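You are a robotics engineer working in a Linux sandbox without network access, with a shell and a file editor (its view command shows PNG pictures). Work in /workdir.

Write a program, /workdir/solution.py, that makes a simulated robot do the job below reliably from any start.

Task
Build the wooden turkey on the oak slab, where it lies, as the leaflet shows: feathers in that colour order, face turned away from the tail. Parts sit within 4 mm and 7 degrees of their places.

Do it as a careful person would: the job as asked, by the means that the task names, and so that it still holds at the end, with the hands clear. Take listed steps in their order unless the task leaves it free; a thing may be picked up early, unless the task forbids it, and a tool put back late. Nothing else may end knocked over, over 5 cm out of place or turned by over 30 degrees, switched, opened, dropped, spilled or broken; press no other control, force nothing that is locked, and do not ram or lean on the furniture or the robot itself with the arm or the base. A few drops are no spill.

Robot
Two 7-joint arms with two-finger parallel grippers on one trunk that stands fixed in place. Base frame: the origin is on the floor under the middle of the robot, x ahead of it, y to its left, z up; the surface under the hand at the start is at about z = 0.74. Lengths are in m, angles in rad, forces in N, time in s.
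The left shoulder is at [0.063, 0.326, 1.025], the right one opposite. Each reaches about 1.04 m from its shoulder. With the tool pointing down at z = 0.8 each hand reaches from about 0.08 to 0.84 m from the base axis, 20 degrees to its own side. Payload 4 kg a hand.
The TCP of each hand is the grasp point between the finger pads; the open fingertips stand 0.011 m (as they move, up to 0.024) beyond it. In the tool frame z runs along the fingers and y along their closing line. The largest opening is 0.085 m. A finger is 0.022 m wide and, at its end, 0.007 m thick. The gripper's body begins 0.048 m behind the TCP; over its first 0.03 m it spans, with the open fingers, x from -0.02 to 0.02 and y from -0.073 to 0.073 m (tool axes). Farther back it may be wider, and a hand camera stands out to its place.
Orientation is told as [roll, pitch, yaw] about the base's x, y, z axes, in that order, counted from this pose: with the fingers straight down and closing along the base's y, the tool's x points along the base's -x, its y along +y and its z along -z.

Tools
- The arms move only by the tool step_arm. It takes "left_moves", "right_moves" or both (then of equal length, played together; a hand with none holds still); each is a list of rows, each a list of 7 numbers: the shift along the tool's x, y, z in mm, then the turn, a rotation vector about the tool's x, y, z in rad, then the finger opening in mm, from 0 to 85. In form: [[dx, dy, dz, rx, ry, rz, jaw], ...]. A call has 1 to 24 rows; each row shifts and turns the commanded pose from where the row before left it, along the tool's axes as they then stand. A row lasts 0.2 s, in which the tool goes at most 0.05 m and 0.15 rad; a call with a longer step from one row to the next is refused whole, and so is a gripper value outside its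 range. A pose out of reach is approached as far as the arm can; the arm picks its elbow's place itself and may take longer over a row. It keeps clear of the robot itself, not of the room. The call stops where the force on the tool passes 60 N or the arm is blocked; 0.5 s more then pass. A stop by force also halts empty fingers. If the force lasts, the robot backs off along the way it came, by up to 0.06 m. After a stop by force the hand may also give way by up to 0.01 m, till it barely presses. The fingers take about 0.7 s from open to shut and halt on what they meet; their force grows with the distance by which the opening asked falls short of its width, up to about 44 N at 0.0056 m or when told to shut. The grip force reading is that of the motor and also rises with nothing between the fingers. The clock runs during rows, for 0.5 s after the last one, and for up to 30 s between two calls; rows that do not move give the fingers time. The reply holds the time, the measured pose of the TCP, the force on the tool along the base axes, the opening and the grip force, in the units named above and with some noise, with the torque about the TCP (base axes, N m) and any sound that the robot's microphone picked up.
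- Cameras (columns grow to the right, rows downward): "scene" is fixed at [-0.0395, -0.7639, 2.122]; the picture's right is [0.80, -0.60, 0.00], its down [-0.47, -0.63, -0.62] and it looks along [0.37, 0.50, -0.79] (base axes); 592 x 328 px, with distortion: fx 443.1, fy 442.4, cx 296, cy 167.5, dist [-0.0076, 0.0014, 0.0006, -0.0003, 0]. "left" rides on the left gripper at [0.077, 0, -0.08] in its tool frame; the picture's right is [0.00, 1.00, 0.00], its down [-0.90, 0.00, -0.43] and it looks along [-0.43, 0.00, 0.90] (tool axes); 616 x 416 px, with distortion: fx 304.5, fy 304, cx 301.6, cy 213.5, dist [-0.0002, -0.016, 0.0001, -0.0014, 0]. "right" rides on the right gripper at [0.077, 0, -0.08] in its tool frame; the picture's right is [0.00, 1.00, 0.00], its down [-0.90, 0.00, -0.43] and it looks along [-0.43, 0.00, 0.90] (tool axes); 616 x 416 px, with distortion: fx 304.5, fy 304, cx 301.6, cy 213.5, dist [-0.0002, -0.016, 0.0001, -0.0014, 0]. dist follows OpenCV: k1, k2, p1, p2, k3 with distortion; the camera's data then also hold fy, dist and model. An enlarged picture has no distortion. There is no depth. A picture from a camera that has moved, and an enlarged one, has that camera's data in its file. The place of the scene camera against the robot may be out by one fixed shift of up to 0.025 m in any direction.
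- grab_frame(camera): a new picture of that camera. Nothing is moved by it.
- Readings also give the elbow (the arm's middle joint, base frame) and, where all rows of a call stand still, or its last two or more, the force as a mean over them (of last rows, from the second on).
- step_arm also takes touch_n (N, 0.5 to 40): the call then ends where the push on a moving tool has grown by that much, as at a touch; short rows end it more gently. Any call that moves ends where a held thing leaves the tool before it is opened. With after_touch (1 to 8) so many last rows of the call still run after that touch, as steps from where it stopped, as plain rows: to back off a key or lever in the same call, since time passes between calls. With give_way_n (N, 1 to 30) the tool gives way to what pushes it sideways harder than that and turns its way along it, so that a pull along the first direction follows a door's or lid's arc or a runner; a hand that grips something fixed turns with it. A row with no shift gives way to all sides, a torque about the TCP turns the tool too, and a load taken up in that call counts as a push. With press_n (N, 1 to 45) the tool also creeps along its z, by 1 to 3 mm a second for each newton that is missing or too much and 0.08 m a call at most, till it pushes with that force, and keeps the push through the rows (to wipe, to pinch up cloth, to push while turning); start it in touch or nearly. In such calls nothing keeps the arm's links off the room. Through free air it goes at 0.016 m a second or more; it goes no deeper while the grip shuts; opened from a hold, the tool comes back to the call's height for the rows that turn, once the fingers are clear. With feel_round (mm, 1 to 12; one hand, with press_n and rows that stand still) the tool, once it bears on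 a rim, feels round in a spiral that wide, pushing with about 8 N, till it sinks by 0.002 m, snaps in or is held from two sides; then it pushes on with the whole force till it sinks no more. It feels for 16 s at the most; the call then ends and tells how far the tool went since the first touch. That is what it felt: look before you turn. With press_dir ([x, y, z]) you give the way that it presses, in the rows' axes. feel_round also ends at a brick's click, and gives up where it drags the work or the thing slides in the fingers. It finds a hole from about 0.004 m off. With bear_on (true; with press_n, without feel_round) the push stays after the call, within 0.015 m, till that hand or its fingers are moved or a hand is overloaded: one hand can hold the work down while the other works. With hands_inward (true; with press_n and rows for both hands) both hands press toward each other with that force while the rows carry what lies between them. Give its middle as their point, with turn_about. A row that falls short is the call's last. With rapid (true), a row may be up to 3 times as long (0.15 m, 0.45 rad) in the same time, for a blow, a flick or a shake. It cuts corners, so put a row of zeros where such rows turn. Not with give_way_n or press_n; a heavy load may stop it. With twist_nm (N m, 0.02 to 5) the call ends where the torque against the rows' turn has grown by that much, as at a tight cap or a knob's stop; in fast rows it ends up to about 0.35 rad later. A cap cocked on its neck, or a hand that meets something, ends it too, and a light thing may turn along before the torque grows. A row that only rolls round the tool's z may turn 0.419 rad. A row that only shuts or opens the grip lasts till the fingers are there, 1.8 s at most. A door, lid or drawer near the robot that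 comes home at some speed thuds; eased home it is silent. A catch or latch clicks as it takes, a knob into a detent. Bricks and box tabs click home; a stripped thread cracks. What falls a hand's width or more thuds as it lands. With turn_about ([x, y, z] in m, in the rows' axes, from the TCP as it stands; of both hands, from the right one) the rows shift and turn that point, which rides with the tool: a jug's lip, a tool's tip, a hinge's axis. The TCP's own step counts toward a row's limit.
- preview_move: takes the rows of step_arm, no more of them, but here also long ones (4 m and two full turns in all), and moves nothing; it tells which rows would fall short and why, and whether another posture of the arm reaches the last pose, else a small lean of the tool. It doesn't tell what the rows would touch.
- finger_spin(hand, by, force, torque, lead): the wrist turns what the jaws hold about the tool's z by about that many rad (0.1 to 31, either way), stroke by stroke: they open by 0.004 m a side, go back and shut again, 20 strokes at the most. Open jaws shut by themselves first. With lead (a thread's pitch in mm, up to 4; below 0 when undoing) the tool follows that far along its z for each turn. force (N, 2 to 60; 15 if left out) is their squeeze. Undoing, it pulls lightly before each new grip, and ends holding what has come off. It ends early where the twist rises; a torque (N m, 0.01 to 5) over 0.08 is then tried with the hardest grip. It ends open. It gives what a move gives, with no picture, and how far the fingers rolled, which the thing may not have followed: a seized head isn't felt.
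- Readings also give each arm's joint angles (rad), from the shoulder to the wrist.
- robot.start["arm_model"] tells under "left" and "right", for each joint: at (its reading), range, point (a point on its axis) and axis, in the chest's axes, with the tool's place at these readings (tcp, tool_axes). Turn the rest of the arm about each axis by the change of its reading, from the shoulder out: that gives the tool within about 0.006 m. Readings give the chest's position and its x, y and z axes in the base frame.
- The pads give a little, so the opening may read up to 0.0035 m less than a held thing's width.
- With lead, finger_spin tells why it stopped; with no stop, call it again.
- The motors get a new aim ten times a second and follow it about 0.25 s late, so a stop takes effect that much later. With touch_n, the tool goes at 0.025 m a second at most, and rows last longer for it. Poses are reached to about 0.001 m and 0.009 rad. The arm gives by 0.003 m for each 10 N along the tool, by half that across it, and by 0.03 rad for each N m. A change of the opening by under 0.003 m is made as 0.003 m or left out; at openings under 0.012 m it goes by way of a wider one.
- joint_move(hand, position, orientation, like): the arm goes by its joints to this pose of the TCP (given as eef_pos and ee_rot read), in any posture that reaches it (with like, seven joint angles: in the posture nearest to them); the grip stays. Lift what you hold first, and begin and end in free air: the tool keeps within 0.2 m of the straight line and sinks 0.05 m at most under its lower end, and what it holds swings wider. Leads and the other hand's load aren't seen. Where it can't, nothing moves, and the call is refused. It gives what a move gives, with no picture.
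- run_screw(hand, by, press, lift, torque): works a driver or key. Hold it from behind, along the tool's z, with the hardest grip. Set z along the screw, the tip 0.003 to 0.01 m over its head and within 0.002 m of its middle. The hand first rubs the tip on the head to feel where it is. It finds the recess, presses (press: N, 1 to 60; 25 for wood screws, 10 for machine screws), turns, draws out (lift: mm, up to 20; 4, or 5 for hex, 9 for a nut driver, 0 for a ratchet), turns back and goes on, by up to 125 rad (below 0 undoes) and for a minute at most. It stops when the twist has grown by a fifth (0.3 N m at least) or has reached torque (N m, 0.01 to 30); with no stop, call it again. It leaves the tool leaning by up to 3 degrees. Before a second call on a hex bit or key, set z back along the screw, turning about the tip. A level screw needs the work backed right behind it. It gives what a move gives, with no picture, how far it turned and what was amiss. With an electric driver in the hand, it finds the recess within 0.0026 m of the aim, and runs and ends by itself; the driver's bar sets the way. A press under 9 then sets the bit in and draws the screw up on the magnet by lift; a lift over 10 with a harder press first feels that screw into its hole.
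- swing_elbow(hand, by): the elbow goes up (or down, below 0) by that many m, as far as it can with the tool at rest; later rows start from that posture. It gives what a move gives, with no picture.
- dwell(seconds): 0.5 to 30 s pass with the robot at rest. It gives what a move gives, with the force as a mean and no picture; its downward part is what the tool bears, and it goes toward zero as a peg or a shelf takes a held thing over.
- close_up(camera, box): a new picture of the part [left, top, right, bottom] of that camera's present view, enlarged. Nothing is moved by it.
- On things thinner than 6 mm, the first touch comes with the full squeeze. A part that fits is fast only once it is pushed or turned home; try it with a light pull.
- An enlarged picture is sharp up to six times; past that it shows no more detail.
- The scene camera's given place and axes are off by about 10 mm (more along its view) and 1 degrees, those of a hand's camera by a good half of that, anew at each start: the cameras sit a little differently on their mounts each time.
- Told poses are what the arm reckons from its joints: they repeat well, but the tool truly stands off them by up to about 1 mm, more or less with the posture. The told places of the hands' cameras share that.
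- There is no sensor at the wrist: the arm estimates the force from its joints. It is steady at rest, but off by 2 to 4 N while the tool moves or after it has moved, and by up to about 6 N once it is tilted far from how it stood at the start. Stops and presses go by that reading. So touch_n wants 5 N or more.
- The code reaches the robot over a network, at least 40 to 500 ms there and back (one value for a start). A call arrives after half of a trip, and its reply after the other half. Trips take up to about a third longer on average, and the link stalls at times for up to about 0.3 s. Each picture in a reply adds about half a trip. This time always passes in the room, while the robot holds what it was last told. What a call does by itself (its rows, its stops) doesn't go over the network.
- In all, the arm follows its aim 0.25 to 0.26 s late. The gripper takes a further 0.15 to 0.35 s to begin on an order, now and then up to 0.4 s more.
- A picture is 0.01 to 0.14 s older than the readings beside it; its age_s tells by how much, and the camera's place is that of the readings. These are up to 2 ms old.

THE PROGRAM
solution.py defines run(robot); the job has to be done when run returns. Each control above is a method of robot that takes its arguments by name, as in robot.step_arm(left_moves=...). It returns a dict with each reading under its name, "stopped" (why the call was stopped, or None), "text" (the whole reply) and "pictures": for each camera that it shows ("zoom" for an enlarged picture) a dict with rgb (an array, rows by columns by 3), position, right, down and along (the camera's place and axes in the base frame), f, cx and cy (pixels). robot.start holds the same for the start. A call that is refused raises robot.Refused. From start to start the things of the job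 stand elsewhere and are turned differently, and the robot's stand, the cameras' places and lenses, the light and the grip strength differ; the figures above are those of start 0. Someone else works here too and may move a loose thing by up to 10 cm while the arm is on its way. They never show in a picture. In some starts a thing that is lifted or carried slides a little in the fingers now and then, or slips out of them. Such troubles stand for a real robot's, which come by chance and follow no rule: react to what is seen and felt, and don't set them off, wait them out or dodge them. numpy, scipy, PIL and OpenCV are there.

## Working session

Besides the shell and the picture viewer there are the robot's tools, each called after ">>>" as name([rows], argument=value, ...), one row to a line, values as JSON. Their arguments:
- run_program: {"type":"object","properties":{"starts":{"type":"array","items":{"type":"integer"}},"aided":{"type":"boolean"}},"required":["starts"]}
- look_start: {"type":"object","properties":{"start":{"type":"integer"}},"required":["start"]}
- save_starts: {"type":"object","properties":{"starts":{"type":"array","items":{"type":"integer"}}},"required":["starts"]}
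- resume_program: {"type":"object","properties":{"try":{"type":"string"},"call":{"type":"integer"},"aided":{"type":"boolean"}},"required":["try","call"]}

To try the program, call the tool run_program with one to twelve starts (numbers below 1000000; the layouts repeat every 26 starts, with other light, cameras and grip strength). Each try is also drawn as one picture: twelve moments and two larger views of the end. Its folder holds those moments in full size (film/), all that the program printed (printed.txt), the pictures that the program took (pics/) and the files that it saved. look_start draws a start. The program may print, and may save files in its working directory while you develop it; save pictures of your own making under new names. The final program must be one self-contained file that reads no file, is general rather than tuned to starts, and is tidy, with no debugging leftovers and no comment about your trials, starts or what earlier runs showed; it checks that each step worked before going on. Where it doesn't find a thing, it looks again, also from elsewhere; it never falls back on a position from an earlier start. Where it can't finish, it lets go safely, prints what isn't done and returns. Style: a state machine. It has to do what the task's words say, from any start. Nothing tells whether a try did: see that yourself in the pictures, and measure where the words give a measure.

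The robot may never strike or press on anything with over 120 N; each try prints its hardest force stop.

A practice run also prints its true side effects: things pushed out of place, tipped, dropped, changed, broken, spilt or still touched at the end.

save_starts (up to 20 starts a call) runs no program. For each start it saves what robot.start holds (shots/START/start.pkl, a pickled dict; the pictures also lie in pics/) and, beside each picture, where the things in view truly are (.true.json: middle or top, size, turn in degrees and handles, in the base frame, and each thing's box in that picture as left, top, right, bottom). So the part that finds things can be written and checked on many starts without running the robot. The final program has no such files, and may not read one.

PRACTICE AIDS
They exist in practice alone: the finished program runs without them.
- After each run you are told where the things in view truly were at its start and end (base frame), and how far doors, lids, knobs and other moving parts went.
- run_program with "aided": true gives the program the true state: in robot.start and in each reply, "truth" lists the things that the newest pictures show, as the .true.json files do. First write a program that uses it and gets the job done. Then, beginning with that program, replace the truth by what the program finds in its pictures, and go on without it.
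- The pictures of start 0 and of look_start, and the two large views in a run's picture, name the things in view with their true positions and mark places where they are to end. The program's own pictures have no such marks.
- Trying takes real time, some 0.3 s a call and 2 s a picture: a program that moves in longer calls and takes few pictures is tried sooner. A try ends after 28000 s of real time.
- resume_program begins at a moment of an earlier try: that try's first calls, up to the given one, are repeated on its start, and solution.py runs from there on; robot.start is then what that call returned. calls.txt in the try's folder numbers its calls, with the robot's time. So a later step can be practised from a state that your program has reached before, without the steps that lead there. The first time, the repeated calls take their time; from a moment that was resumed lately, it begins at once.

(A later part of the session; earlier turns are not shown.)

View /workdir/v/a.png

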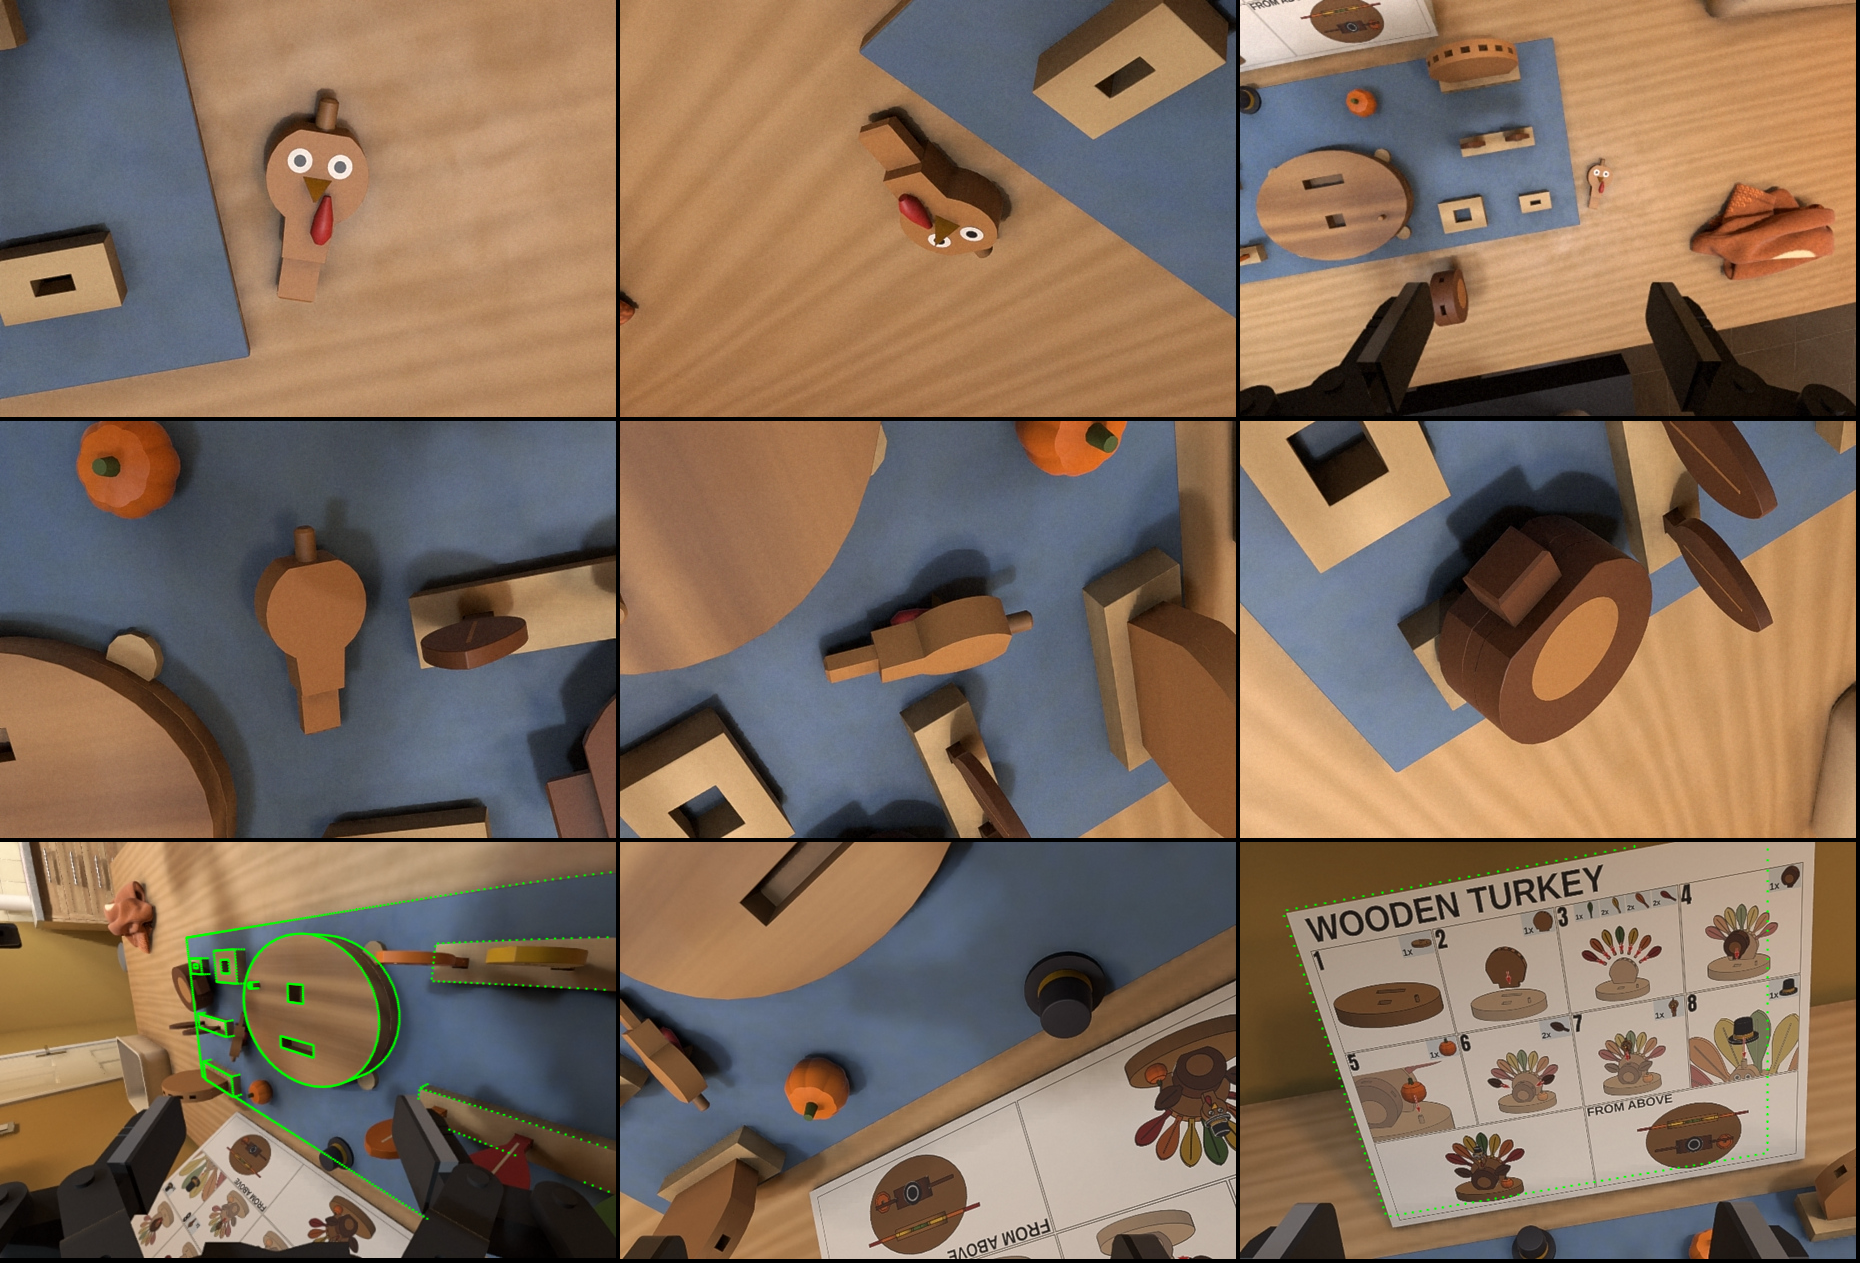

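```bash
cd /workdir && wc -l src/*.py dev/*.py && cat src/00_head.py src/10_geom.py src/20_kit.py
```

```text
   17 src/00_head.py
  276 src/10_geom.py
  187 src/20_kit.py
  165 src/30_vision.py
  112 src/40_arm.py
  271 src/50_world.py
  155 src/60_rig.py
   40 src/70_find.py
   61 src/80_machine.py
   87 dev/base0.py
   20 dev/col.py
   65 dev/core.py
   23 dev/data1.py
   14 dev/f2.py
   13 dev/f3.py
   35 dev/fake.py
   36 dev/fit1.py
   56 dev/fit2.py
   42 dev/lib.py
   24 dev/log.py
   31 dev/look1.py
   75 dev/look2.py
   45 dev/look3.py
   27 dev/rect.py
    9 dev/show.py
 1886 total
"""Builds the wooden turkey on its oak slab with two arms.

Every part has a model of convex solids whose edges are fitted to the pictures. A planner chooses
arm and grasp, and passes a part from hand to hand where one grasp cannot both lift and seat it.
At each joint the free hand's camera watches while the tenon is lined up with its hole.
"""
from dataclasses import dataclass
from enum import Enum, auto
from functools import cached_property, lru_cache
from itertools import product

import cv2
import numpy as np
from scipy.linalg import block_diag
from scipy.spatial import ConvexHull
from scipy.spatial.transform import Rotation

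# ---------------------------------------------------------------- geometry

MM = 1e-3
DEG = np.pi / 180
EX, EY, EZ = np.eye(3)


def pose(turn=np.eye(3), at=(0, 0, 0)):
    """One pose or a stack of them, as 4 x 4 matrices."""
    out = np.zeros(np.broadcast_shapes(np.shape(turn)[:-2], np.shape(at)[:-1]) + (4, 4))
    out[..., :3, :3], out[..., :3, 3], out[..., 3, 3] = turn, at, 1
    return out


def shift(x=0.0, y=0.0, z=0.0):
    """A pure shift, given in mm."""
    return pose(at=(x * MM, y * MM, z * MM))


def spin(axis, degrees):
    return pose(Rotation.from_rotvec(np.multiply.outer(degrees, axis) * DEG).as_matrix())


def inv(t):
    turn = t[..., :3, :3].swapaxes(-1, -2)
    return pose(turn, -(turn @ t[..., :3, 3:])[..., 0])


def apply(t, points):
    origin = t[..., :3, 3]
    return points @ t[..., :3, :3].swapaxes(-1, -2) + (origin if t.ndim == 2 else origin[..., None, :])


def exp6(step):
    return pose(cv2.Rodrigues(np.array(step[3:], float))[0], step[:3])


def log6(t):
    return np.r_[t[:3, 3], Rotation.from_matrix(t[:3, :3]).as_rotvec()]


def gap(a, b):
    """Distance (m) and angle (rad) between two poses."""
    step = log6(inv(a) @ b)
    return np.linalg.norm(step[:3]), np.linalg.norm(step[3:])


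def between(a, b, share):
    return a @ exp6(share * log6(inv(a) @ b))


def unit(v):
    return v / np.maximum(np.linalg.norm(v, axis=-1, keepdims=True), 1e-12)


def facing(way):
    """Poses at the origin whose z axes point along way."""
    z = unit(np.asarray(way, float))
    x = unit(np.cross(np.where(np.abs(z[..., 1:2]) < 0.9, EY, EX), z))
    return pose(np.stack([x, np.cross(z, x), z], -1))


def spread(a, b, spacing):
    count = max(1, round(np.linalg.norm(b - a) / spacing))
    return a + np.outer((np.arange(count) + 0.5) / count, b - a)


def thin_out(rows, count):
    return rows[::max(1, len(rows) // count)]


class Solid:
    """The convex hull of some points given in mm."""

    def __init__(self, points):
        self.hull = ConvexHull(np.asarray(points, float) * MM)
        self.corners = self.hull.points[self.hull.vertices]
        self.low, self.high = self.corners.min(0), self.corners.max(0)
        bounds = np.c_[np.r_[-np.eye(3), np.eye(3)], np.r_[self.low, -self.high]]
        self.planes = np.unique(np.vstack([self.hull.equations, bounds]).round(6), axis=0)
        self.centre = (self.low + self.high) / 2
        self.radius = np.linalg.norm(self.corners - self.centre, axis=1).max()

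    def edges(self):
        hull, normals = self.hull, self.hull.equations[:, :3]
        for i, (triangle, others) in enumerate(zip(hull.simplices, hull.neighbors)):
            for k, j in enumerate(others):
                if j > i and normals[i] @ normals[j] < 1 - 1e-6:
                    a, b = hull.points[np.delete(triangle, k)]
                    yield a, b, normals[i], normals[j]

    def heights(self, points):
        """How far the points lie outside each face."""
        return points @ self.planes[:, :3].T + self.planes[:, 3]

    def crosses(self, starts, ends):
        """Which of the straight lines pass through the solid, more than grazing it."""
        first, last = self.heights(starts) + 0.15 * MM, self.heights(ends) + 0.15 * MM
        share = first / np.where(first == last, 1e-12, first - last)
        enter, leave = np.where(first > 0, share, 0).max(1), np.where(last > 0, share, 1).min(1)
        return (enter < leave) & ~((first > 0) & (last > 0)).any(1)

    def skin(self, spacing):
        """Points all over the surface."""
        points = [self.corners] + [spread(a, b, spacing) for a, b, first, second in self.edges()
                                   if first @ second < 0.75]
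        for a, b, c in self.hull.points[self.hull.simplices]:
            n = int(max(np.linalg.norm(b - a), np.linalg.norm(c - a), np.linalg.norm(c - b)) / spacing) + 1
            i, j = np.nonzero(np.add.outer(np.arange(n + 1), np.arange(n + 1)) <= n)
            points.append(a + np.outer(i / n, b - a) + np.outer(j / n, c - a))
        points = np.vstack(points)
        return points[np.unique(np.round((points - self.centre) / spacing), axis=0, return_index=True)[1]]


class Shape:
    """Convex solids and lines drawn on them (mouths of holes, painted marks)."""

    def __init__(self, solids, marks=(), spacing=1.5):
        self.solids, self.marks, self.spacing = solids, marks, spacing * MM
        self.corners = np.vstack([s.corners for s in solids])
        self.low, self.high = self.corners.min(0), self.corners.max(0)
        self.centre = (self.low + self.high) / 2
        self.radius = np.linalg.norm(self.corners - self.centre, axis=1).max()

    @cached_property
    def samples(self):
        """Rows of: point on an edge, its direction, the normals of its two faces, and if it is sharp."""
        rows = []

        def add(a, b, first, second, sharp, others=()):
            points = spread(a, b, self.spacing)
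            for other in others:
                points = points[other.heights(points).max(1) > 0.05 * MM]
            rest = np.r_[unit(b - a), first, second, sharp]
            rows.append(np.hstack([points, np.tile(rest, (len(points), 1))]))

        for solid in self.solids:
            others = [s for s in self.solids if s is not solid]
            for a, b, first, second in solid.edges():
                add(a, b, first, second, first @ second < 0.75, others)
        for line, normal in self.marks:
            line = np.asarray(line, float) * MM
            for a, b in zip(line[:-1], line[1:]):
                add(a, b, normal, normal, True)
        return np.vstack(rows)

    @cached_property
    def skin(self):
        return np.vstack([s.skin(np.clip(s.radius / 5, 5 * MM, 14 * MM)) for s in self.solids])

    def distance(self, points, limit):
        """A lower bound of each point's distance from the shape, cut off at limit."""
        out = np.full(len(points), limit)
        close = within(points, self, limit)
        for solid in self.solids if len(close) else ():
            near = close[within(points[close], solid, limit)]
            out[near] = np.minimum(out[near], solid.heights(points[near]).max(1))
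        return out

    def hides(self, eyes, points):
        """Which of the points cannot be seen from their eyes; all in the shape's axes."""
        out = np.zeros(len(points), bool)
        ways = unit(points - eyes)
        close = np.nonzero(passes(eyes, ways, self))[0]
        for solid in self.solids if len(close) else ():
            near = close[~out[close] & passes(eyes[close], ways[close], solid)]
            if len(near):
                out[near] = solid.crosses(eyes[near], points[near])
        return out


def within(points, body, margin):
    """The indices of the points that lie in a body's widened bounding box."""
    near = np.nonzero((points[:, 2] > body.low[2] - margin) & (points[:, 2] < body.high[2] + margin))[0]
    flat = points[near, :2]
    return near[((flat > body.low[:2] - margin) & (flat < body.high[:2] + margin)).all(1)]


def passes(starts, ways, body):
    """Which of the lines meet a body's bounding sphere."""
    to = body.centre - starts
    return (to * to).sum(1) - (to * ways).sum(1) ** 2 < body.radius ** 2


def box(x, y, z):
    """Each side is a range, or a size about zero."""
    return Solid(list(product(*(s if np.ndim(s) else (-s / 2, s / 2) for s in (x, y, z)))))


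def prism(thickness, outline):
    """An outline of (y, z) points drawn out along x."""
    faces = thickness if np.ndim(thickness) else (-thickness / 2, thickness / 2)
    return Solid([(x, y, z) for x in faces for y, z in outline])


def plate(thickness, outline):
    """A prism whose outline is given for y >= 0 and mirrored."""
    return prism(thickness, [(side * y, z) for y, z in outline for side in (-1, 1)])


def ring(a, b=None, count=24):
    angles = np.linspace(0, 2 * np.pi, count + 1)
    return np.c_[a * np.cos(angles), (b or a) * np.sin(angles)]


def turned(profile, at=(0, 0), count=24):
    """A profile of (radius, z) points turned about the z axis."""
    return Solid([(at[0] + x, at[1] + y, z) for r, z in profile for x, y in ring(r, count=count)])


def arc(radius, height, end, count):
    angles = np.linspace(0, end * DEG, count + 1)
    return list(zip(radius * np.sin(angles), height + radius * np.cos(angles)))


def mouth(frame, x, y):
    """The mark of a hole x by y mm that opens along the z axis of frame."""
    corners = np.array([(-x, -y, 0), (x, -y, 0), (x, y, 0), (-x, y, 0), (-x, -y, 0)]) / 2
    return apply(frame, corners * MM) / MM, frame[:3, 2]


def on_faces(thickness, line):
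    """The marks of a line of (y, z) points painted on both faces of a plate."""
    return [([(side * thickness / 2, y, z) for y, z in line], side * EX) for side in (-1, 1)]


def doubt(mm, degrees, about=np.eye(4)):
    """The covariance of a pose, from standard deviations along and round the axes of about."""
    turn = about[:3, :3]
    carry = np.block([[turn, np.cross(about[:3, 3], turn.T).T], [np.zeros((3, 3)), turn]])
    carry = carry * np.r_[np.broadcast_to(mm, 3) * MM, np.broadcast_to(degrees, 3) * DEG]
    return carry @ carry.T


class Frame:
    """A pose that is estimated from pictures; without a covariance it is taken as exact."""

    def __init__(self, where, covariance=None):
        self.put(where, covariance)

    def put(self, where, covariance=None):
        self.pose, self.guess, self.covariance = where, where, covariance


class Thing(Frame):
    def __init__(self, shape, where, covariance=None):
        super().__init__(where, covariance)
        self.shape = shape

    @property
    def centre(self):
        return apply(self.pose, self.shape.centre)


def distance(points, things, limit):
    """How far each point is from the nearest of the things, up to limit."""
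    flat = points.reshape(-1, 3)
    out = np.full(len(flat), limit)
    low, high = flat.min(0) - limit, flat.max(0) + limit
    for thing in things:
        corners = apply(thing.pose, thing.shape.corners)
        if (corners.min(0) < high).all() and (corners.max(0) > low).all():
            out = np.minimum(out, thing.shape.distance(apply(inv(thing.pose), flat), limit))
    return out.reshape(points.shape[:-1])


def hidden(eyes, points, things):
    """Which of the points the things hide from the eyes."""
    eyes, points = np.broadcast_arrays(eyes, points)
    out = np.zeros(points.shape[:-1], bool)
    for thing in things:
        back, left = inv(thing.pose), ~out
        out[left] = thing.shape.hides(apply(back, eyes[left]), apply(back, points[left]))
    return out


# ---------------------------------------------------------------- the gripper and the kit
# Sizes are in mm. A part's origin is the tip of its tenon (or the mouth of its hole), with z
# along its length and x across its thickness. The board's origin lies under the slab's middle.


def fingertip(opening):
    """How far the fingertips stand beyond the TCP."""
    return np.sqrt(57.15 ** 2 - (opening / 2 - 4.9) ** 2) - 32


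class Hand:
    """The gripper's shape at one opening, and points on it with the room that each should keep."""

    def __init__(self, opening):
        half, tip = opening / 2, fingertip(opening)
        out, back = np.interp(opening, (5, 36, 85), (64, 68, 71)), np.interp(opening, (5, 36, 85), (65, 73, 90))
        pad = [(half, tip), (half + 6.5, tip), (half + 6.5, tip - 37.5), (half, tip - 37.5)]
        backing = [(half + 6, tip - 6), (half + 11, tip - 6), (half + 13, tip - 12), (half + 13, tip - 40),
                   (half + 6, tip - 40)]
        knuckle = [(half + 2, tip - 38), (half + 13, tip - 37), (half + 28, tip - 43), (half + 33, tip - 52),
                   (half + 2, tip - 52)]
        links = [(half + 2, tip - 44), (half + 26, tip - 46), (out - 2, 8 - back), (out, -back - 6), (30, -104),
                 (7, -84)]

        def pair(width, outline):
            return [prism(width, [(side * y, z) for y, z in outline]) for side in (-1, 1)]

        front = pair(22, pad) + pair(16, backing)
        middle = pair(32, knuckle) + pair(40, links) + [plate(40, [(22, -48), (43, -80), (38, -100)])]
        rear = [turned([(38, -90), (38, -170), (46, -180), (46, -355)], count=12), box((-56, -30), 34, (-122, -83)),
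                box((62, 101), 28, (-117, -80)), box((35, 82), 92, (-174, -128)), box((35, 82), 20, (-135, -105))]
        self.jaws, self.shape = Shape(front + middle), Shape(front + middle + rear)
        skins = [Shape(solids).skin for solids in (front, middle, rear)]
        self.front, self.rear = np.vstack(skins[:2]), skins[2]
        self.margins = np.repeat([0, 1.5 * MM], [len(skin) for skin in skins[:2]])


@lru_cache(maxsize=None)
def hand_at(opening):
    return Hand(opening)


def hand(opening):
    return hand_at(int(round(opening)))


@dataclass
class Grasp:
    tool: np.ndarray
    width: float
    cost: float


def grasps_round(closing, point, width, depths, cost=0.0, lean=0):
    """Grasps from all round a closing line through point, the fingertips going depths beyond it."""
    above = pose(np.column_stack([np.cross(EZ, closing), closing, -EZ]))
    return [Grasp(shift(*point) @ spin(closing, angle) @ above @ spin(EX, lean) @ shift(z=depth - fingertip(width)),
                  width, cost + abs(angle) / 90 + 0.3 * i)
            for angle in range(-165, 181, 15) for i, depth in enumerate(depths)]


FLIP = spin(EZ, [0, 180])
ALL_ROUND = spin(EZ, np.arange(0, 360, 15))


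@dataclass(eq=False)
class Kind:
    """What is known of one sort of part.

    travel is how deep it goes into its host, turns are the turns that leave it the same, and ups
    the directions, in its own axes, that may point up when it lies about.
    """
    shape: Shape
    travel: float
    turns: np.ndarray
    all_grasps: list
    ups: list

    @cached_property
    def grasps(self):
        """The grasps in which only the pads touch the part."""
        part = [Thing(self.shape, np.eye(4))]
        return [g for g in self.all_grasps
                if distance(apply(g.tool, hand(g.width + 4).front), part, 5 * MM).min() > 1.2 * MM]


def leaning(*degrees):
    """Up directions of a part that leans by so much onto one of its faces."""
    return [spin(EY, angle)[:3, 2] for angle in degrees]


def rolled(*degrees):
    """Up directions of a part that has rolled by so much on its rim."""
    return [spin(EX, side * angle)[:3, 2] for angle in degrees for side in (-1, 1)]


def slot(centre, radius, degrees, length):
    """The frame of the mouth of a slot in the rim of a disc."""
    return shift(z=centre) @ spin(EX, -degrees) @ shift(z=np.sqrt(radius ** 2 - length ** 2 / 4))


def vein(start, end):
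    return on_faces(6, [(-0.8, start), (-0.8, end), (0.8, end), (0.8, start)])


TAIL_MORTISE, BODY_MORTISE, SLAB_PEG = shift(40, 0, 32), shift(-22, 0, 32), shift(-28, -74, 46)
FEATHER_SLOTS = [slot(56.7, 60, 20 * i, 10.8) for i in range(-3, 4)]
WING_SLOTS = [slot(53, 43, side * 65, 10.8) for side in (-1, 1)]
HEAD_SLOT, HEAD_PEG = slot(53, 43, 0, 16.8), shift(z=86)

TAIL = Kind(
    Shape([plate(20, arc(60, 56.7, 90, 18) + [(45, 17)]), box(14, 60, (0, 17))],
          [mouth(s, 6.8, 10.8) for s in FEATHER_SLOTS]),
    17, FLIP,
    [g for lean in (0, -4, 4, -8, 8) for g in grasps_round(EX, (0, 0, 56.7), 20, (-28,), abs(lean), lean)]
    + grasps_round(EY, (0, 0, 3), 60, (8,), 4),
    leaning(0, 30, 60, 78, 90, 102))
FEATHER = Kind(
    Shape([plate(6, [(5, 36), (10.3, 50), (13.9, 60), (16.1, 68), (17.5, 75), (18, 82), (17.5, 89), (15.4, 96),
                     (12.1, 102), (8.3, 107), (0, 112)]), box(6, 10, (0, 36))], vein(29, 100)),
    22, FLIP,
    grasps_round(EX, (0, 0, 82), 6, (16, 4)) + grasps_round(EX, (0, 0, 48), 6, (10,), 1.5)
    + grasps_round(EX, (0, 0, 95), 6, (8,), 1) + grasps_round(EY, (0, 0, 82), 36, (12, 1.5), 3)
    + grasps_round(EY, (0, 0, 16), 10, (1.5,), 4),
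    leaning(60, 75, 90, 105, 120))
WING = Kind(
    Shape([plate(6, [(5, 22), (10.5, 27), (14.2, 32), (16.7, 38), (17.8, 44), (17.8, 50), (16.8, 56), (14.9, 62),
                     (12.3, 68), (8.8, 74), (4.2, 79), (0, 82)]), box(6, 10, (0, 22))], vein(29, 69)),
    22, FLIP,
    grasps_round(EX, (0, 0, 52), 6, (14, 3)) + grasps_round(EX, (0, 0, 66), 6, (6,), 1)
    + grasps_round(EX, (0, 0, 24), 6, (9,), 1.5) + grasps_round(EY, (0, 0, 47), 36, (12, 1.5), 3)
    + grasps_round(EY, (0, 0, 9), 10, (1.5,), 4),
    leaning(60, 75, 90, 105, 120))
BODY = Kind(
    Shape([plate(36, arc(43, 53, 146.85, 24)), box(20, 26, (0, 17))],
          [mouth(HEAD_SLOT, 6.8, 16.8)] + [mouth(s, 6.8, 10.8) for s in WING_SLOTS]
          + on_faces(36, ring(23.7) + (0, 46.2))),
    17, FLIP,
    grasps_round(EX, (0, 0, 53), 36, (-4, -18)) + grasps_round(EY, (0, 0, 4), 26, (9,), 3),
    leaning(0, 30, 45, 60, 75, 90, 105, 120) + rolled(45, 60, 80, 100, 120, 140, 160, 180))
HEAD = Kind(
    Shape([plate(20, [(y, min(z, 73)) for y, z in arc(20.6, 55, 180, 16)]), plate(20, [(9, 21), (10.4, 39)]),
           box(6, 16, (0, 21)), turned([(3, 72), (3, 85), (2, 86)], count=16),
           Solid([(-10, -3, 50), (-10, 3, 50), (-10, 0, 56), (-19, 0, 52)])]),
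    21, FLIP[:1],
    [Grasp(turn @ g.tool, g.width, g.cost) for turn in FLIP for g in
     grasps_round(EY, (0, 0, 55), 41, (11, 5)) + grasps_round(EY, (0, 0, 22), 20, (9, 3), 1)],
    leaning(*(side * angle for angle in (57, 68, 79, 90, 101) for side in (-1, 1))) + rolled(78))
HAT = Kind(
    Shape([turned([(21, 0), (21, 3.8)], count=32), turned([(14.3, 3.8), (12.4, 27.5)], count=32)]),
    12, ALL_ROUND, grasps_round(EY, (0, 0, 18), 28, (10, 6)), leaning(0, 110, 180))
PUMPKIN = Kind(
    Shape([turned([(12.6, 0), (17.7, 5), (19.7, 15), (16.8, 25), (14.8, 28)]),
           turned([(3.4, 28), (3, 40)], count=12)]),
    14, ALL_ROUND, grasps_round(EY, (0, 0, 16), 40, (10, 5)), leaning(0, 70, 90, 110, 135))

# The blocks on the board: middle and size. Parts stand in them at the given places.
BLOCKS = [(-50, -310, 28, 50, 16), (-50, -190, 50, 70, 18), (55, -267.5, 28, 115, 16), (160, -260, 40, 120, 18),
          (-55, 230, 28, 160, 16), (65, 260, 28, 220, 16)]
TAIL_RACK = shift(160, -260, 1)
WING_RACK = [shift(55, -300), shift(55, -235)]
FEATHER_RACK = [shift(-55, y) for y in (170, 230, 290)] + [shift(65, y) for y in (170, 230, 290, 350)]
BOARD = Shape([box((-105, 195), 760, (-8, 0))]
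              + [box((x - a / 2, x + a / 2), (y - b / 2, y + b / 2), (0, h)) for x, y, a, b, h in BLOCKS],
              [mouth(shift(-50, -310, 16), 6.8, 16.8), mouth(shift(-50, -190, 18), 20.8, 26.8)], 4)
STOPPERS = Shape([turned([(12, 0), (12, 16)], at, 8) for at in product((-63, 63), (-84, 84))])
SLAB = Shape([Solid([(x, y, z) for x, y in ring(85, 115, 48) for z in (0, 32)]),
              turned([(4, 32), (4, 45), (3, 46)], SLAB_PEG[:2, 3] / MM, 16)],
             [mouth(TAIL_MORTISE, 14.8, 60.8), mouth(BODY_MORTISE, 20.8, 26.8)], 2)
LEAFLET = Shape([box((0, 2), 400, 300)], spacing=8)
LEAFLET_PLACE = shift(320, 0, 122) @ spin(EY, 30)
LEAFLET_STAND = Shape([Solid([(x, y, z) for y in (-205, 205) for x, z in ((-3, -150), (-3, 153), (140, -70))])])
ROOM = Shape([box((-1000, 600), 3000, (-300, -8)), box((430, 800), 3000, (-8, 1200)),
              box((230, 430), 3000, (500, 1200))])
CLUTTER = Shape([box((-400, 430), sides, (-8, 95)) for sides in ((-1500, -460), (460, 1500))])
TRUNK = Shape([box((-300, 80), 240, (700, 1900))])
TABLE_TOP, BOARD_THICKNESS = 0.74, 8 * MM

# Colours as (log red/green, log green/blue, log brightness), less those of the blue board.
COLOURS = {"red": (1.12, 0.34, -0.49), "orange": (0.79, 0.92, -0.3), "yellow": (0.43, 1.27, -0.05),
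           "green": (-0.05, 0.82, -0.48), "tail": (0.56, 0.71, -0.12), "body": (0.54, 0.45, -0.22),
           "wing": (0.62, 0.58, -0.61), "head": (0.52, 0.66, 0.05), "hat": (0.23, 0.14, -1.13),
           "pumpkin": (0.8, 1.1, 0.06)}
FEATHER_COLOURS = ("red", "orange", "yellow", "green")
TABLE_COLOUR = (0.36, 0.46, 0.32)
```

```bash
cd /workdir && cat src/30_vision.py src/40_arm.py
```

```text
# ---------------------------------------------------------------- fitting models to pictures

EDGE_CONTRAST = 0.025


class View:
    """One picture. The camera's true pose is the told one, corrected by its mount's error."""

    def __init__(self, picture, told, mount, blockers=(), source=None):
        self.rgb = np.asarray(picture["rgb"])
        self.image = cv2.GaussianBlur(np.log(self.rgb.astype(np.float32) + 20), (0, 0), 0.8)
        self.focal = np.array([picture["f"], picture.get("fy", picture["f"])])
        self.middle = np.array([picture["cx"], picture["cy"]]) - 0.5
        self.lens = picture.get("dist")
        self.told, self.mount, self.blockers, self.source = told, mount, list(blockers), source

    @property
    def camera(self):
        return self.told.pose @ self.mount.pose

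    def project(self, points):
        local = apply(inv(self.camera), points)
        flat = local[..., :2] / np.maximum(local[..., 2:], 1e-3)
        if self.lens is not None:
            k1, k2, p1, p2 = self.lens[:4]
            x, y = np.clip(flat[..., 0], -2, 2), np.clip(flat[..., 1], -2, 2)
            r = x * x + y * y
            grow = 1 + k1 * r + k2 * r * r
            flat = np.stack([x * grow + 2 * p1 * x * y + p2 * (r + 2 * x * x),
                             y * grow + 2 * p2 * x * y + p1 * (r + 2 * y * y)], -1)
        return flat * self.focal + self.middle

    def rays(self, pixels):
        """The directions in which the pixels look."""
        return unit(np.c_[(pixels - self.middle) / self.focal, np.ones(len(pixels))]) @ self.camera[:3, :3].T

    @cached_property
    def colours(self):
        """For each pixel: log red/green, log green/blue and log brightness."""
        rgb = cv2.GaussianBlur(self.rgb.astype(np.float32), (0, 0), 1.0) + 8
        return np.log(np.dstack([rgb[..., 0] / rgb[..., 1], rgb[..., 1] / rgb[..., 2], rgb.mean(2)]))

    def colours_at(self, points):
        pixels = np.round(self.project(points)).astype(int)
        return self.colours[pixels[:, 1], pixels[:, 0]]

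    def inside(self, pixels, border=2):
        return ((pixels > border) & (pixels < np.array(self.rgb.shape[1::-1]) - 1 - border)).all(-1)

    def shows(self, points, things):
        """Which of the points lie in the picture and are hidden neither by the things nor by the robot."""
        out = self.inside(self.project(points), 4)
        out[out] = ~hidden(self.camera[:3, 3], points[out], [*things, *self.blockers])
        return out

    def outline(self, thing, others=()):
        """Points on the edges of a thing that this picture shows, and the edges' directions."""
        rows = thing.shape.samples
        to_eye = unit(apply(inv(thing.pose), self.camera[:3, 3]) - rows[:, :3])
        first, second = (rows[:, 6:9] * to_eye).sum(1), (rows[:, 9:12] * to_eye).sum(1)
        shown = (first * second < 0) | ((rows[:, 12] > 0) & (np.minimum(first, second) > 0.08))
        rows = rows[shown & (np.abs((rows[:, 3:6] * to_eye).sum(1)) < 0.95)]
        points, ways = apply(thing.pose, rows[:, :3]), rows[:, 3:6] @ thing.pose[:3, :3].T
        keep = self.shows(points, dict.fromkeys([thing, *others]))
        return points[keep], ways[keep]


def sample(image, pixels):
    pixels = pixels.astype(np.float32)
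    return cv2.remap(image, pixels[..., 0], pixels[..., 1], cv2.INTER_LINEAR, borderMode=cv2.BORDER_REPLICATE)


class Matches:
    """For each point of a thing's outline, the picture's edges that lie across from it."""

    def __init__(self, view, thing, points, ways, reach):
        self.view, self.thing, self.points, self.ways = view, thing, points, ways
        camera = view.camera
        self.pixels = view.project(points)
        along = unit(view.project(points + 0.1 * MM * ways) - self.pixels)
        self.across = along[:, ::-1] * (1, -1)
        local = apply(inv(camera), points)
        self.scale = view.focal[0] / local[:, 2]
        slope = np.c_[self.across, -(self.across * local[:, :2]).sum(1) / local[:, 2]]
        self.slope = (slope * self.scale[:, None]) @ camera[:3, :3].T
        width = int(np.clip(reach * np.median(self.scale), 3, 70)) + 2
        steps = np.arange(-width, width + 1)
        lines = self.pixels[:, None] + steps[:, None] * self.across[:, None]
        profile = sum(sample(view.image, lines + side * along[:, None]) for side in (-1.5, 0, 1.5)) / 3
        change = np.linalg.norm(profile[:, 2:] - profile[:, :-2], axis=2) / 2
        left, mid, right = change[:, :-2], change[:, 1:-1], change[:, 2:]
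        peak = (mid >= left) & (mid > right)
        place = steps[2:-2] + 0.5 * (left - right) / np.minimum(left - 2 * mid + right, -1e-9) * peak
        strength = peak * mid ** 3 / (mid ** 3 + EDGE_CONTRAST ** 3)
        order = np.argsort(-strength * (1 + mid) * np.exp(-(place / width) ** 2), axis=1)[:, :6]
        self.place = np.take_along_axis(place, order, 1)
        self.strength = np.take_along_axis(strength, order, 1)

    def jacobian(self, frame_pose):
        turn = frame_pose[:3, :3]
        return np.hstack([self.slope @ turn, np.cross(self.points - frame_pose[:3, 3], self.slope) @ turn])

    def pull(self, moved, blur):
        """How far each point is drawn toward edges near it (pixels), and how firmly (0 to 1)."""
        width = np.maximum(blur * self.scale, 0.7)[:, None]
        off = self.place - moved[..., None]
        weight = self.strength * np.exp(-0.5 * (off / width) ** 2)
        total = weight.sum(-1)
        return (weight * off).sum(-1) / (total + 1e-9), total / (total + 0.15), weight.max(-1)


def match(views, things, others, reach):
    out = []
    for view, thing in product(views, things):
        points, ways = view.outline(thing, [*things, *others])
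        if len(points) > 5:
            out.append(Matches(view, thing, points, ways, reach))
    return out


def refine(views, things, others=(), blurs=(2.0, 1.2, 0.7, 0.4, 0.25, 0.25)):
    """Moves every doubtful frame so that the things' edges fall on those in the pictures.

    blurs (mm) says, round by round, how far off an edge may be. Returns the information matrix's
    inverse for each frame.
    """
    frames = [*things, *(v.told for v in views), *(v.mount for v in views)]
    frames = [f for f in dict.fromkeys(frames) if f.covariance is not None]
    slot = {f: slice(6 * i, 6 * i + 6) for i, f in enumerate(frames)}
    stiffness = block_diag(*(np.linalg.inv(f.covariance) for f in frames))
    for blur in np.array(blurs) * MM:
        found = match(views, things, others, 3 * blur)
        jacobians = []
        for m in found:
            rows = np.zeros((len(m.points), len(stiffness)))
            for frame, where, sign in ((m.thing, m.thing.pose, 1), (m.view.told, m.view.told.pose, -1),
                                       (m.view.mount, m.view.camera, -1)):
                if frame in slot:
                    rows[:, slot[frame]] = sign * m.jacobian(where)
            jacobians.append(rows)
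        offset = np.concatenate([log6(inv(f.guess) @ f.pose) for f in frames])
        step = np.zeros(len(stiffness))
        for _ in range(4):
            normal, force = stiffness, -stiffness @ (offset + step)
            for m, rows in zip(found, jacobians):
                off, firm, _ = m.pull(rows @ step, blur)
                weight = firm / (1.0 + (np.maximum(0.3 * MM, blur) * m.scale) ** 2)
                normal = normal + rows.T @ (rows * weight[:, None])
                force = force + rows.T @ (weight * off)
            step += np.linalg.solve(normal, force)
        for f in frames:
            f.pose = f.pose @ exp6(step[slot[f]])
    covariance = np.linalg.inv(normal)
    return {f: covariance[slot[f], slot[f]] for f in frames}


def support(views, thing, others=(), blur=0.4):
    """The share of a thing's outline that the pictures bear out, and the number of points tried."""
    found = match(views, [thing], others, 3 * blur * MM)
    if not found:
        return 0.0, 0
    hits = np.concatenate([m.pull(np.zeros(len(m.points)), blur * MM)[2] for m in found])
    return float(hits.mean()), len(hits)


# ---------------------------------------------------------------- the arms

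TOOL_DOWN = np.diag([-1.0, 1.0, -1.0])
JOINT_SPARE = np.array([0.15, 0.15, 0.15, 0.14, 0.15, 0.12, 0.15])
LINK_RADIUS = 52 * MM
LINKS = [Shape([turned([(LINK_RADIUS / MM, -50), (LINK_RADIUS / MM, length + 50)], count=10)]) for length in (421, 314)]


class Chain:
    """An arm's kinematics, for many postures at once."""

    def __init__(self, start, side):
        model = start["arm_model"][side]
        chest = pose(np.array(start["chest axes"]).T, start["chest position"])
        self.zero, self.limits = np.array(model["at"]), np.array(model["range"])
        self.points = apply(chest, np.array(model["point"]))
        self.axes = unit(np.array(model["axis"])) @ chest[:3, :3].T
        self.tool = chest @ pose(np.array(model["tool_axes"]).T, model["tcp"])
        self.wrist = apply(inv(self.tool), self.points[5])
        self.shoulder = np.r_[self.points[0, :2], self.points[1, 2]]
        self.upper, self.fore = (np.linalg.norm(self.points[i + 2] - self.points[i]) for i in (1, 3))

    def forward(self, joints):
        """The tool's poses and the joints' points and axes."""
        carry, points, axes = np.eye(4), [], []
        for i, (point, axis) in enumerate(zip(self.points, self.axes)):
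            turn = Rotation.from_rotvec(np.outer(joints[:, i] - self.zero[i], axis)).as_matrix()
            carry = carry @ pose(turn, point - turn @ point)
            points.append(carry[:, :3, :3] @ point + carry[:, :3, 3])
            axes.append(carry[:, :3, :3] @ axis)
        return carry @ self.tool, np.stack(points, 1), np.stack(axes, 1)

    def solve(self, tools):
        """The two postures, elbow up and wrist bent either way, for each tool pose; and their strain.

        The strain grows near the joints' limits and is infinite where the pose cannot be had.
        """
        flat = tools.reshape(-1, 4, 4)
        wrists = flat[:, :3, :3] @ self.wrist + flat[:, :3, 3]
        aim, joints, miss = wrists - self.shoulder, np.zeros((len(flat), 7)), 0
        for _ in range(4):
            aim = aim + miss
            bend = ((aim ** 2).sum(1) - self.upper ** 2 - self.fore ** 2) / (2 * self.upper * self.fore)
            bend = np.arccos(np.clip(bend, -1, 1))
            joints[:, 0], joints[:, 3] = np.arctan2(aim[:, 1], aim[:, 0]) * np.sign(self.axes[0, 2]), bend
            joints[:, 1] = (np.arctan2(np.hypot(aim[:, 0], aim[:, 1]), aim[:, 2])
                            - np.arctan2(self.fore * np.sin(bend), self.upper + self.fore * np.cos(bend)))
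            straight, points, axes = self.forward(joints)
            miss = wrists - points[:, 5]
        basis = np.stack([np.cross(axes[:, 5], axes[:, 4]), axes[:, 5], axes[:, 4]], -1)
        turn = basis.swapaxes(1, 2) @ flat[:, :3, :3] @ straight[:, :3, :3].swapaxes(1, 2) @ basis
        joints[:, 4] = np.arctan2(turn[:, 1, 2], turn[:, 0, 2])
        joints[:, 5] = np.arccos(np.clip(turn[:, 2, 2], -1, 1))
        joints[:, 6] = np.arctan2(turn[:, 2, 1], -turn[:, 2, 0]) * np.sign((axes[:, 4] * axes[:, 6]).sum(1))
        joints = np.stack([joints, joints * (1, 1, 1, 1, 1, -1, 1) + (0, 0, 0, 0, np.pi, 0, np.pi)], 1)
        joints = (joints + np.pi) % (2 * np.pi) - np.pi
        spare = np.minimum(joints - self.limits[:, 0], self.limits[:, 1] - joints) - JOINT_SPARE
        strain = (3 * np.maximum(0.25 - spare, 0)).sum(-1) + 8 * np.maximum(0.4 - np.abs(joints[..., 5]), 0)
        strain[(spare.min(-1) < 0) | (np.linalg.norm(miss, axis=1) > 2 * MM)[:, None]] = np.inf
        return joints.reshape(tools.shape[:-2] + (2, 7)), strain.reshape(tools.shape[:-2] + (2,))

    def follow(self, paths, start):
        """For each path of tool poses: the postures along it that suit an arm now at start, and their cost."""
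        joints, strain = self.solve(paths)
        cost = strain.max(1) + travel_time(start, joints[:, 0])
        cost[np.abs(joints - joints[:, :1]).max((1, 3)) > 1.2] = np.inf
        return joints[np.arange(len(paths)), :, cost.argmin(1)], cost.min(1)


def travel_time(a, b):
    """Roughly the seconds between two postures; bending the wrist the other way is slow."""
    change = np.abs(a - b)
    return (change.max(-1) + 0.2 * change.sum(-1)) * np.where(a[..., 5] * b[..., 5] < 0, 2.5, 1.0)


def camera_pose(picture):
    axes = np.column_stack([picture["right"], picture["down"], picture["along"]])
    return pose(Rotation.from_matrix(axes).as_matrix(), picture["position"])


class Arm:
    """An arm's readings, the pose and opening that it was last told, and what it holds."""

    def __init__(self, start, side):
        self.side, self.chain = side, Chain(start, side)
        self.read(start)
        self.aim, self.jaw = self.pose, 85.0
        self.picture = start["pictures"][side]
        self.lens = inv(self.pose) @ camera_pose(self.picture)
        self.mount = Frame(np.eye(4), doubt(5, 0.6))
        self.load = self.hold = self.other = None

    def read(self, reply):
        turn = Rotation.from_euler("xyz", reply[f"{self.side}_ee_rot"]).as_matrix() @ TOOL_DOWN
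        self.pose = pose(turn, reply[f"{self.side}_eef_pos"])
        self.joints = np.array(reply[f"{self.side}_joint angles"])
        self.opening = reply[f"{self.side}_opening"] / MM
        self.force = np.array(reply[f"{self.side}_force"])

    @property
    def camera(self):
        return self.pose @ self.lens @ self.mount.pose

    def things(self, joints=None, tool=None, opening=None):
        """The hand and the two long links as they stand now, or as they would at the given posture."""
        if joints is None:
            joints, tool, opening = self.joints, self.pose, self.opening
        points = self.chain.forward(joints[None])[1][0, 1::2]
        return [Thing(hand(opening).shape, tool)] + [Thing(shape, pose(at=a) @ facing(b - a))
                                                     for shape, a, b in zip(LINKS, points, points[1:])]
```

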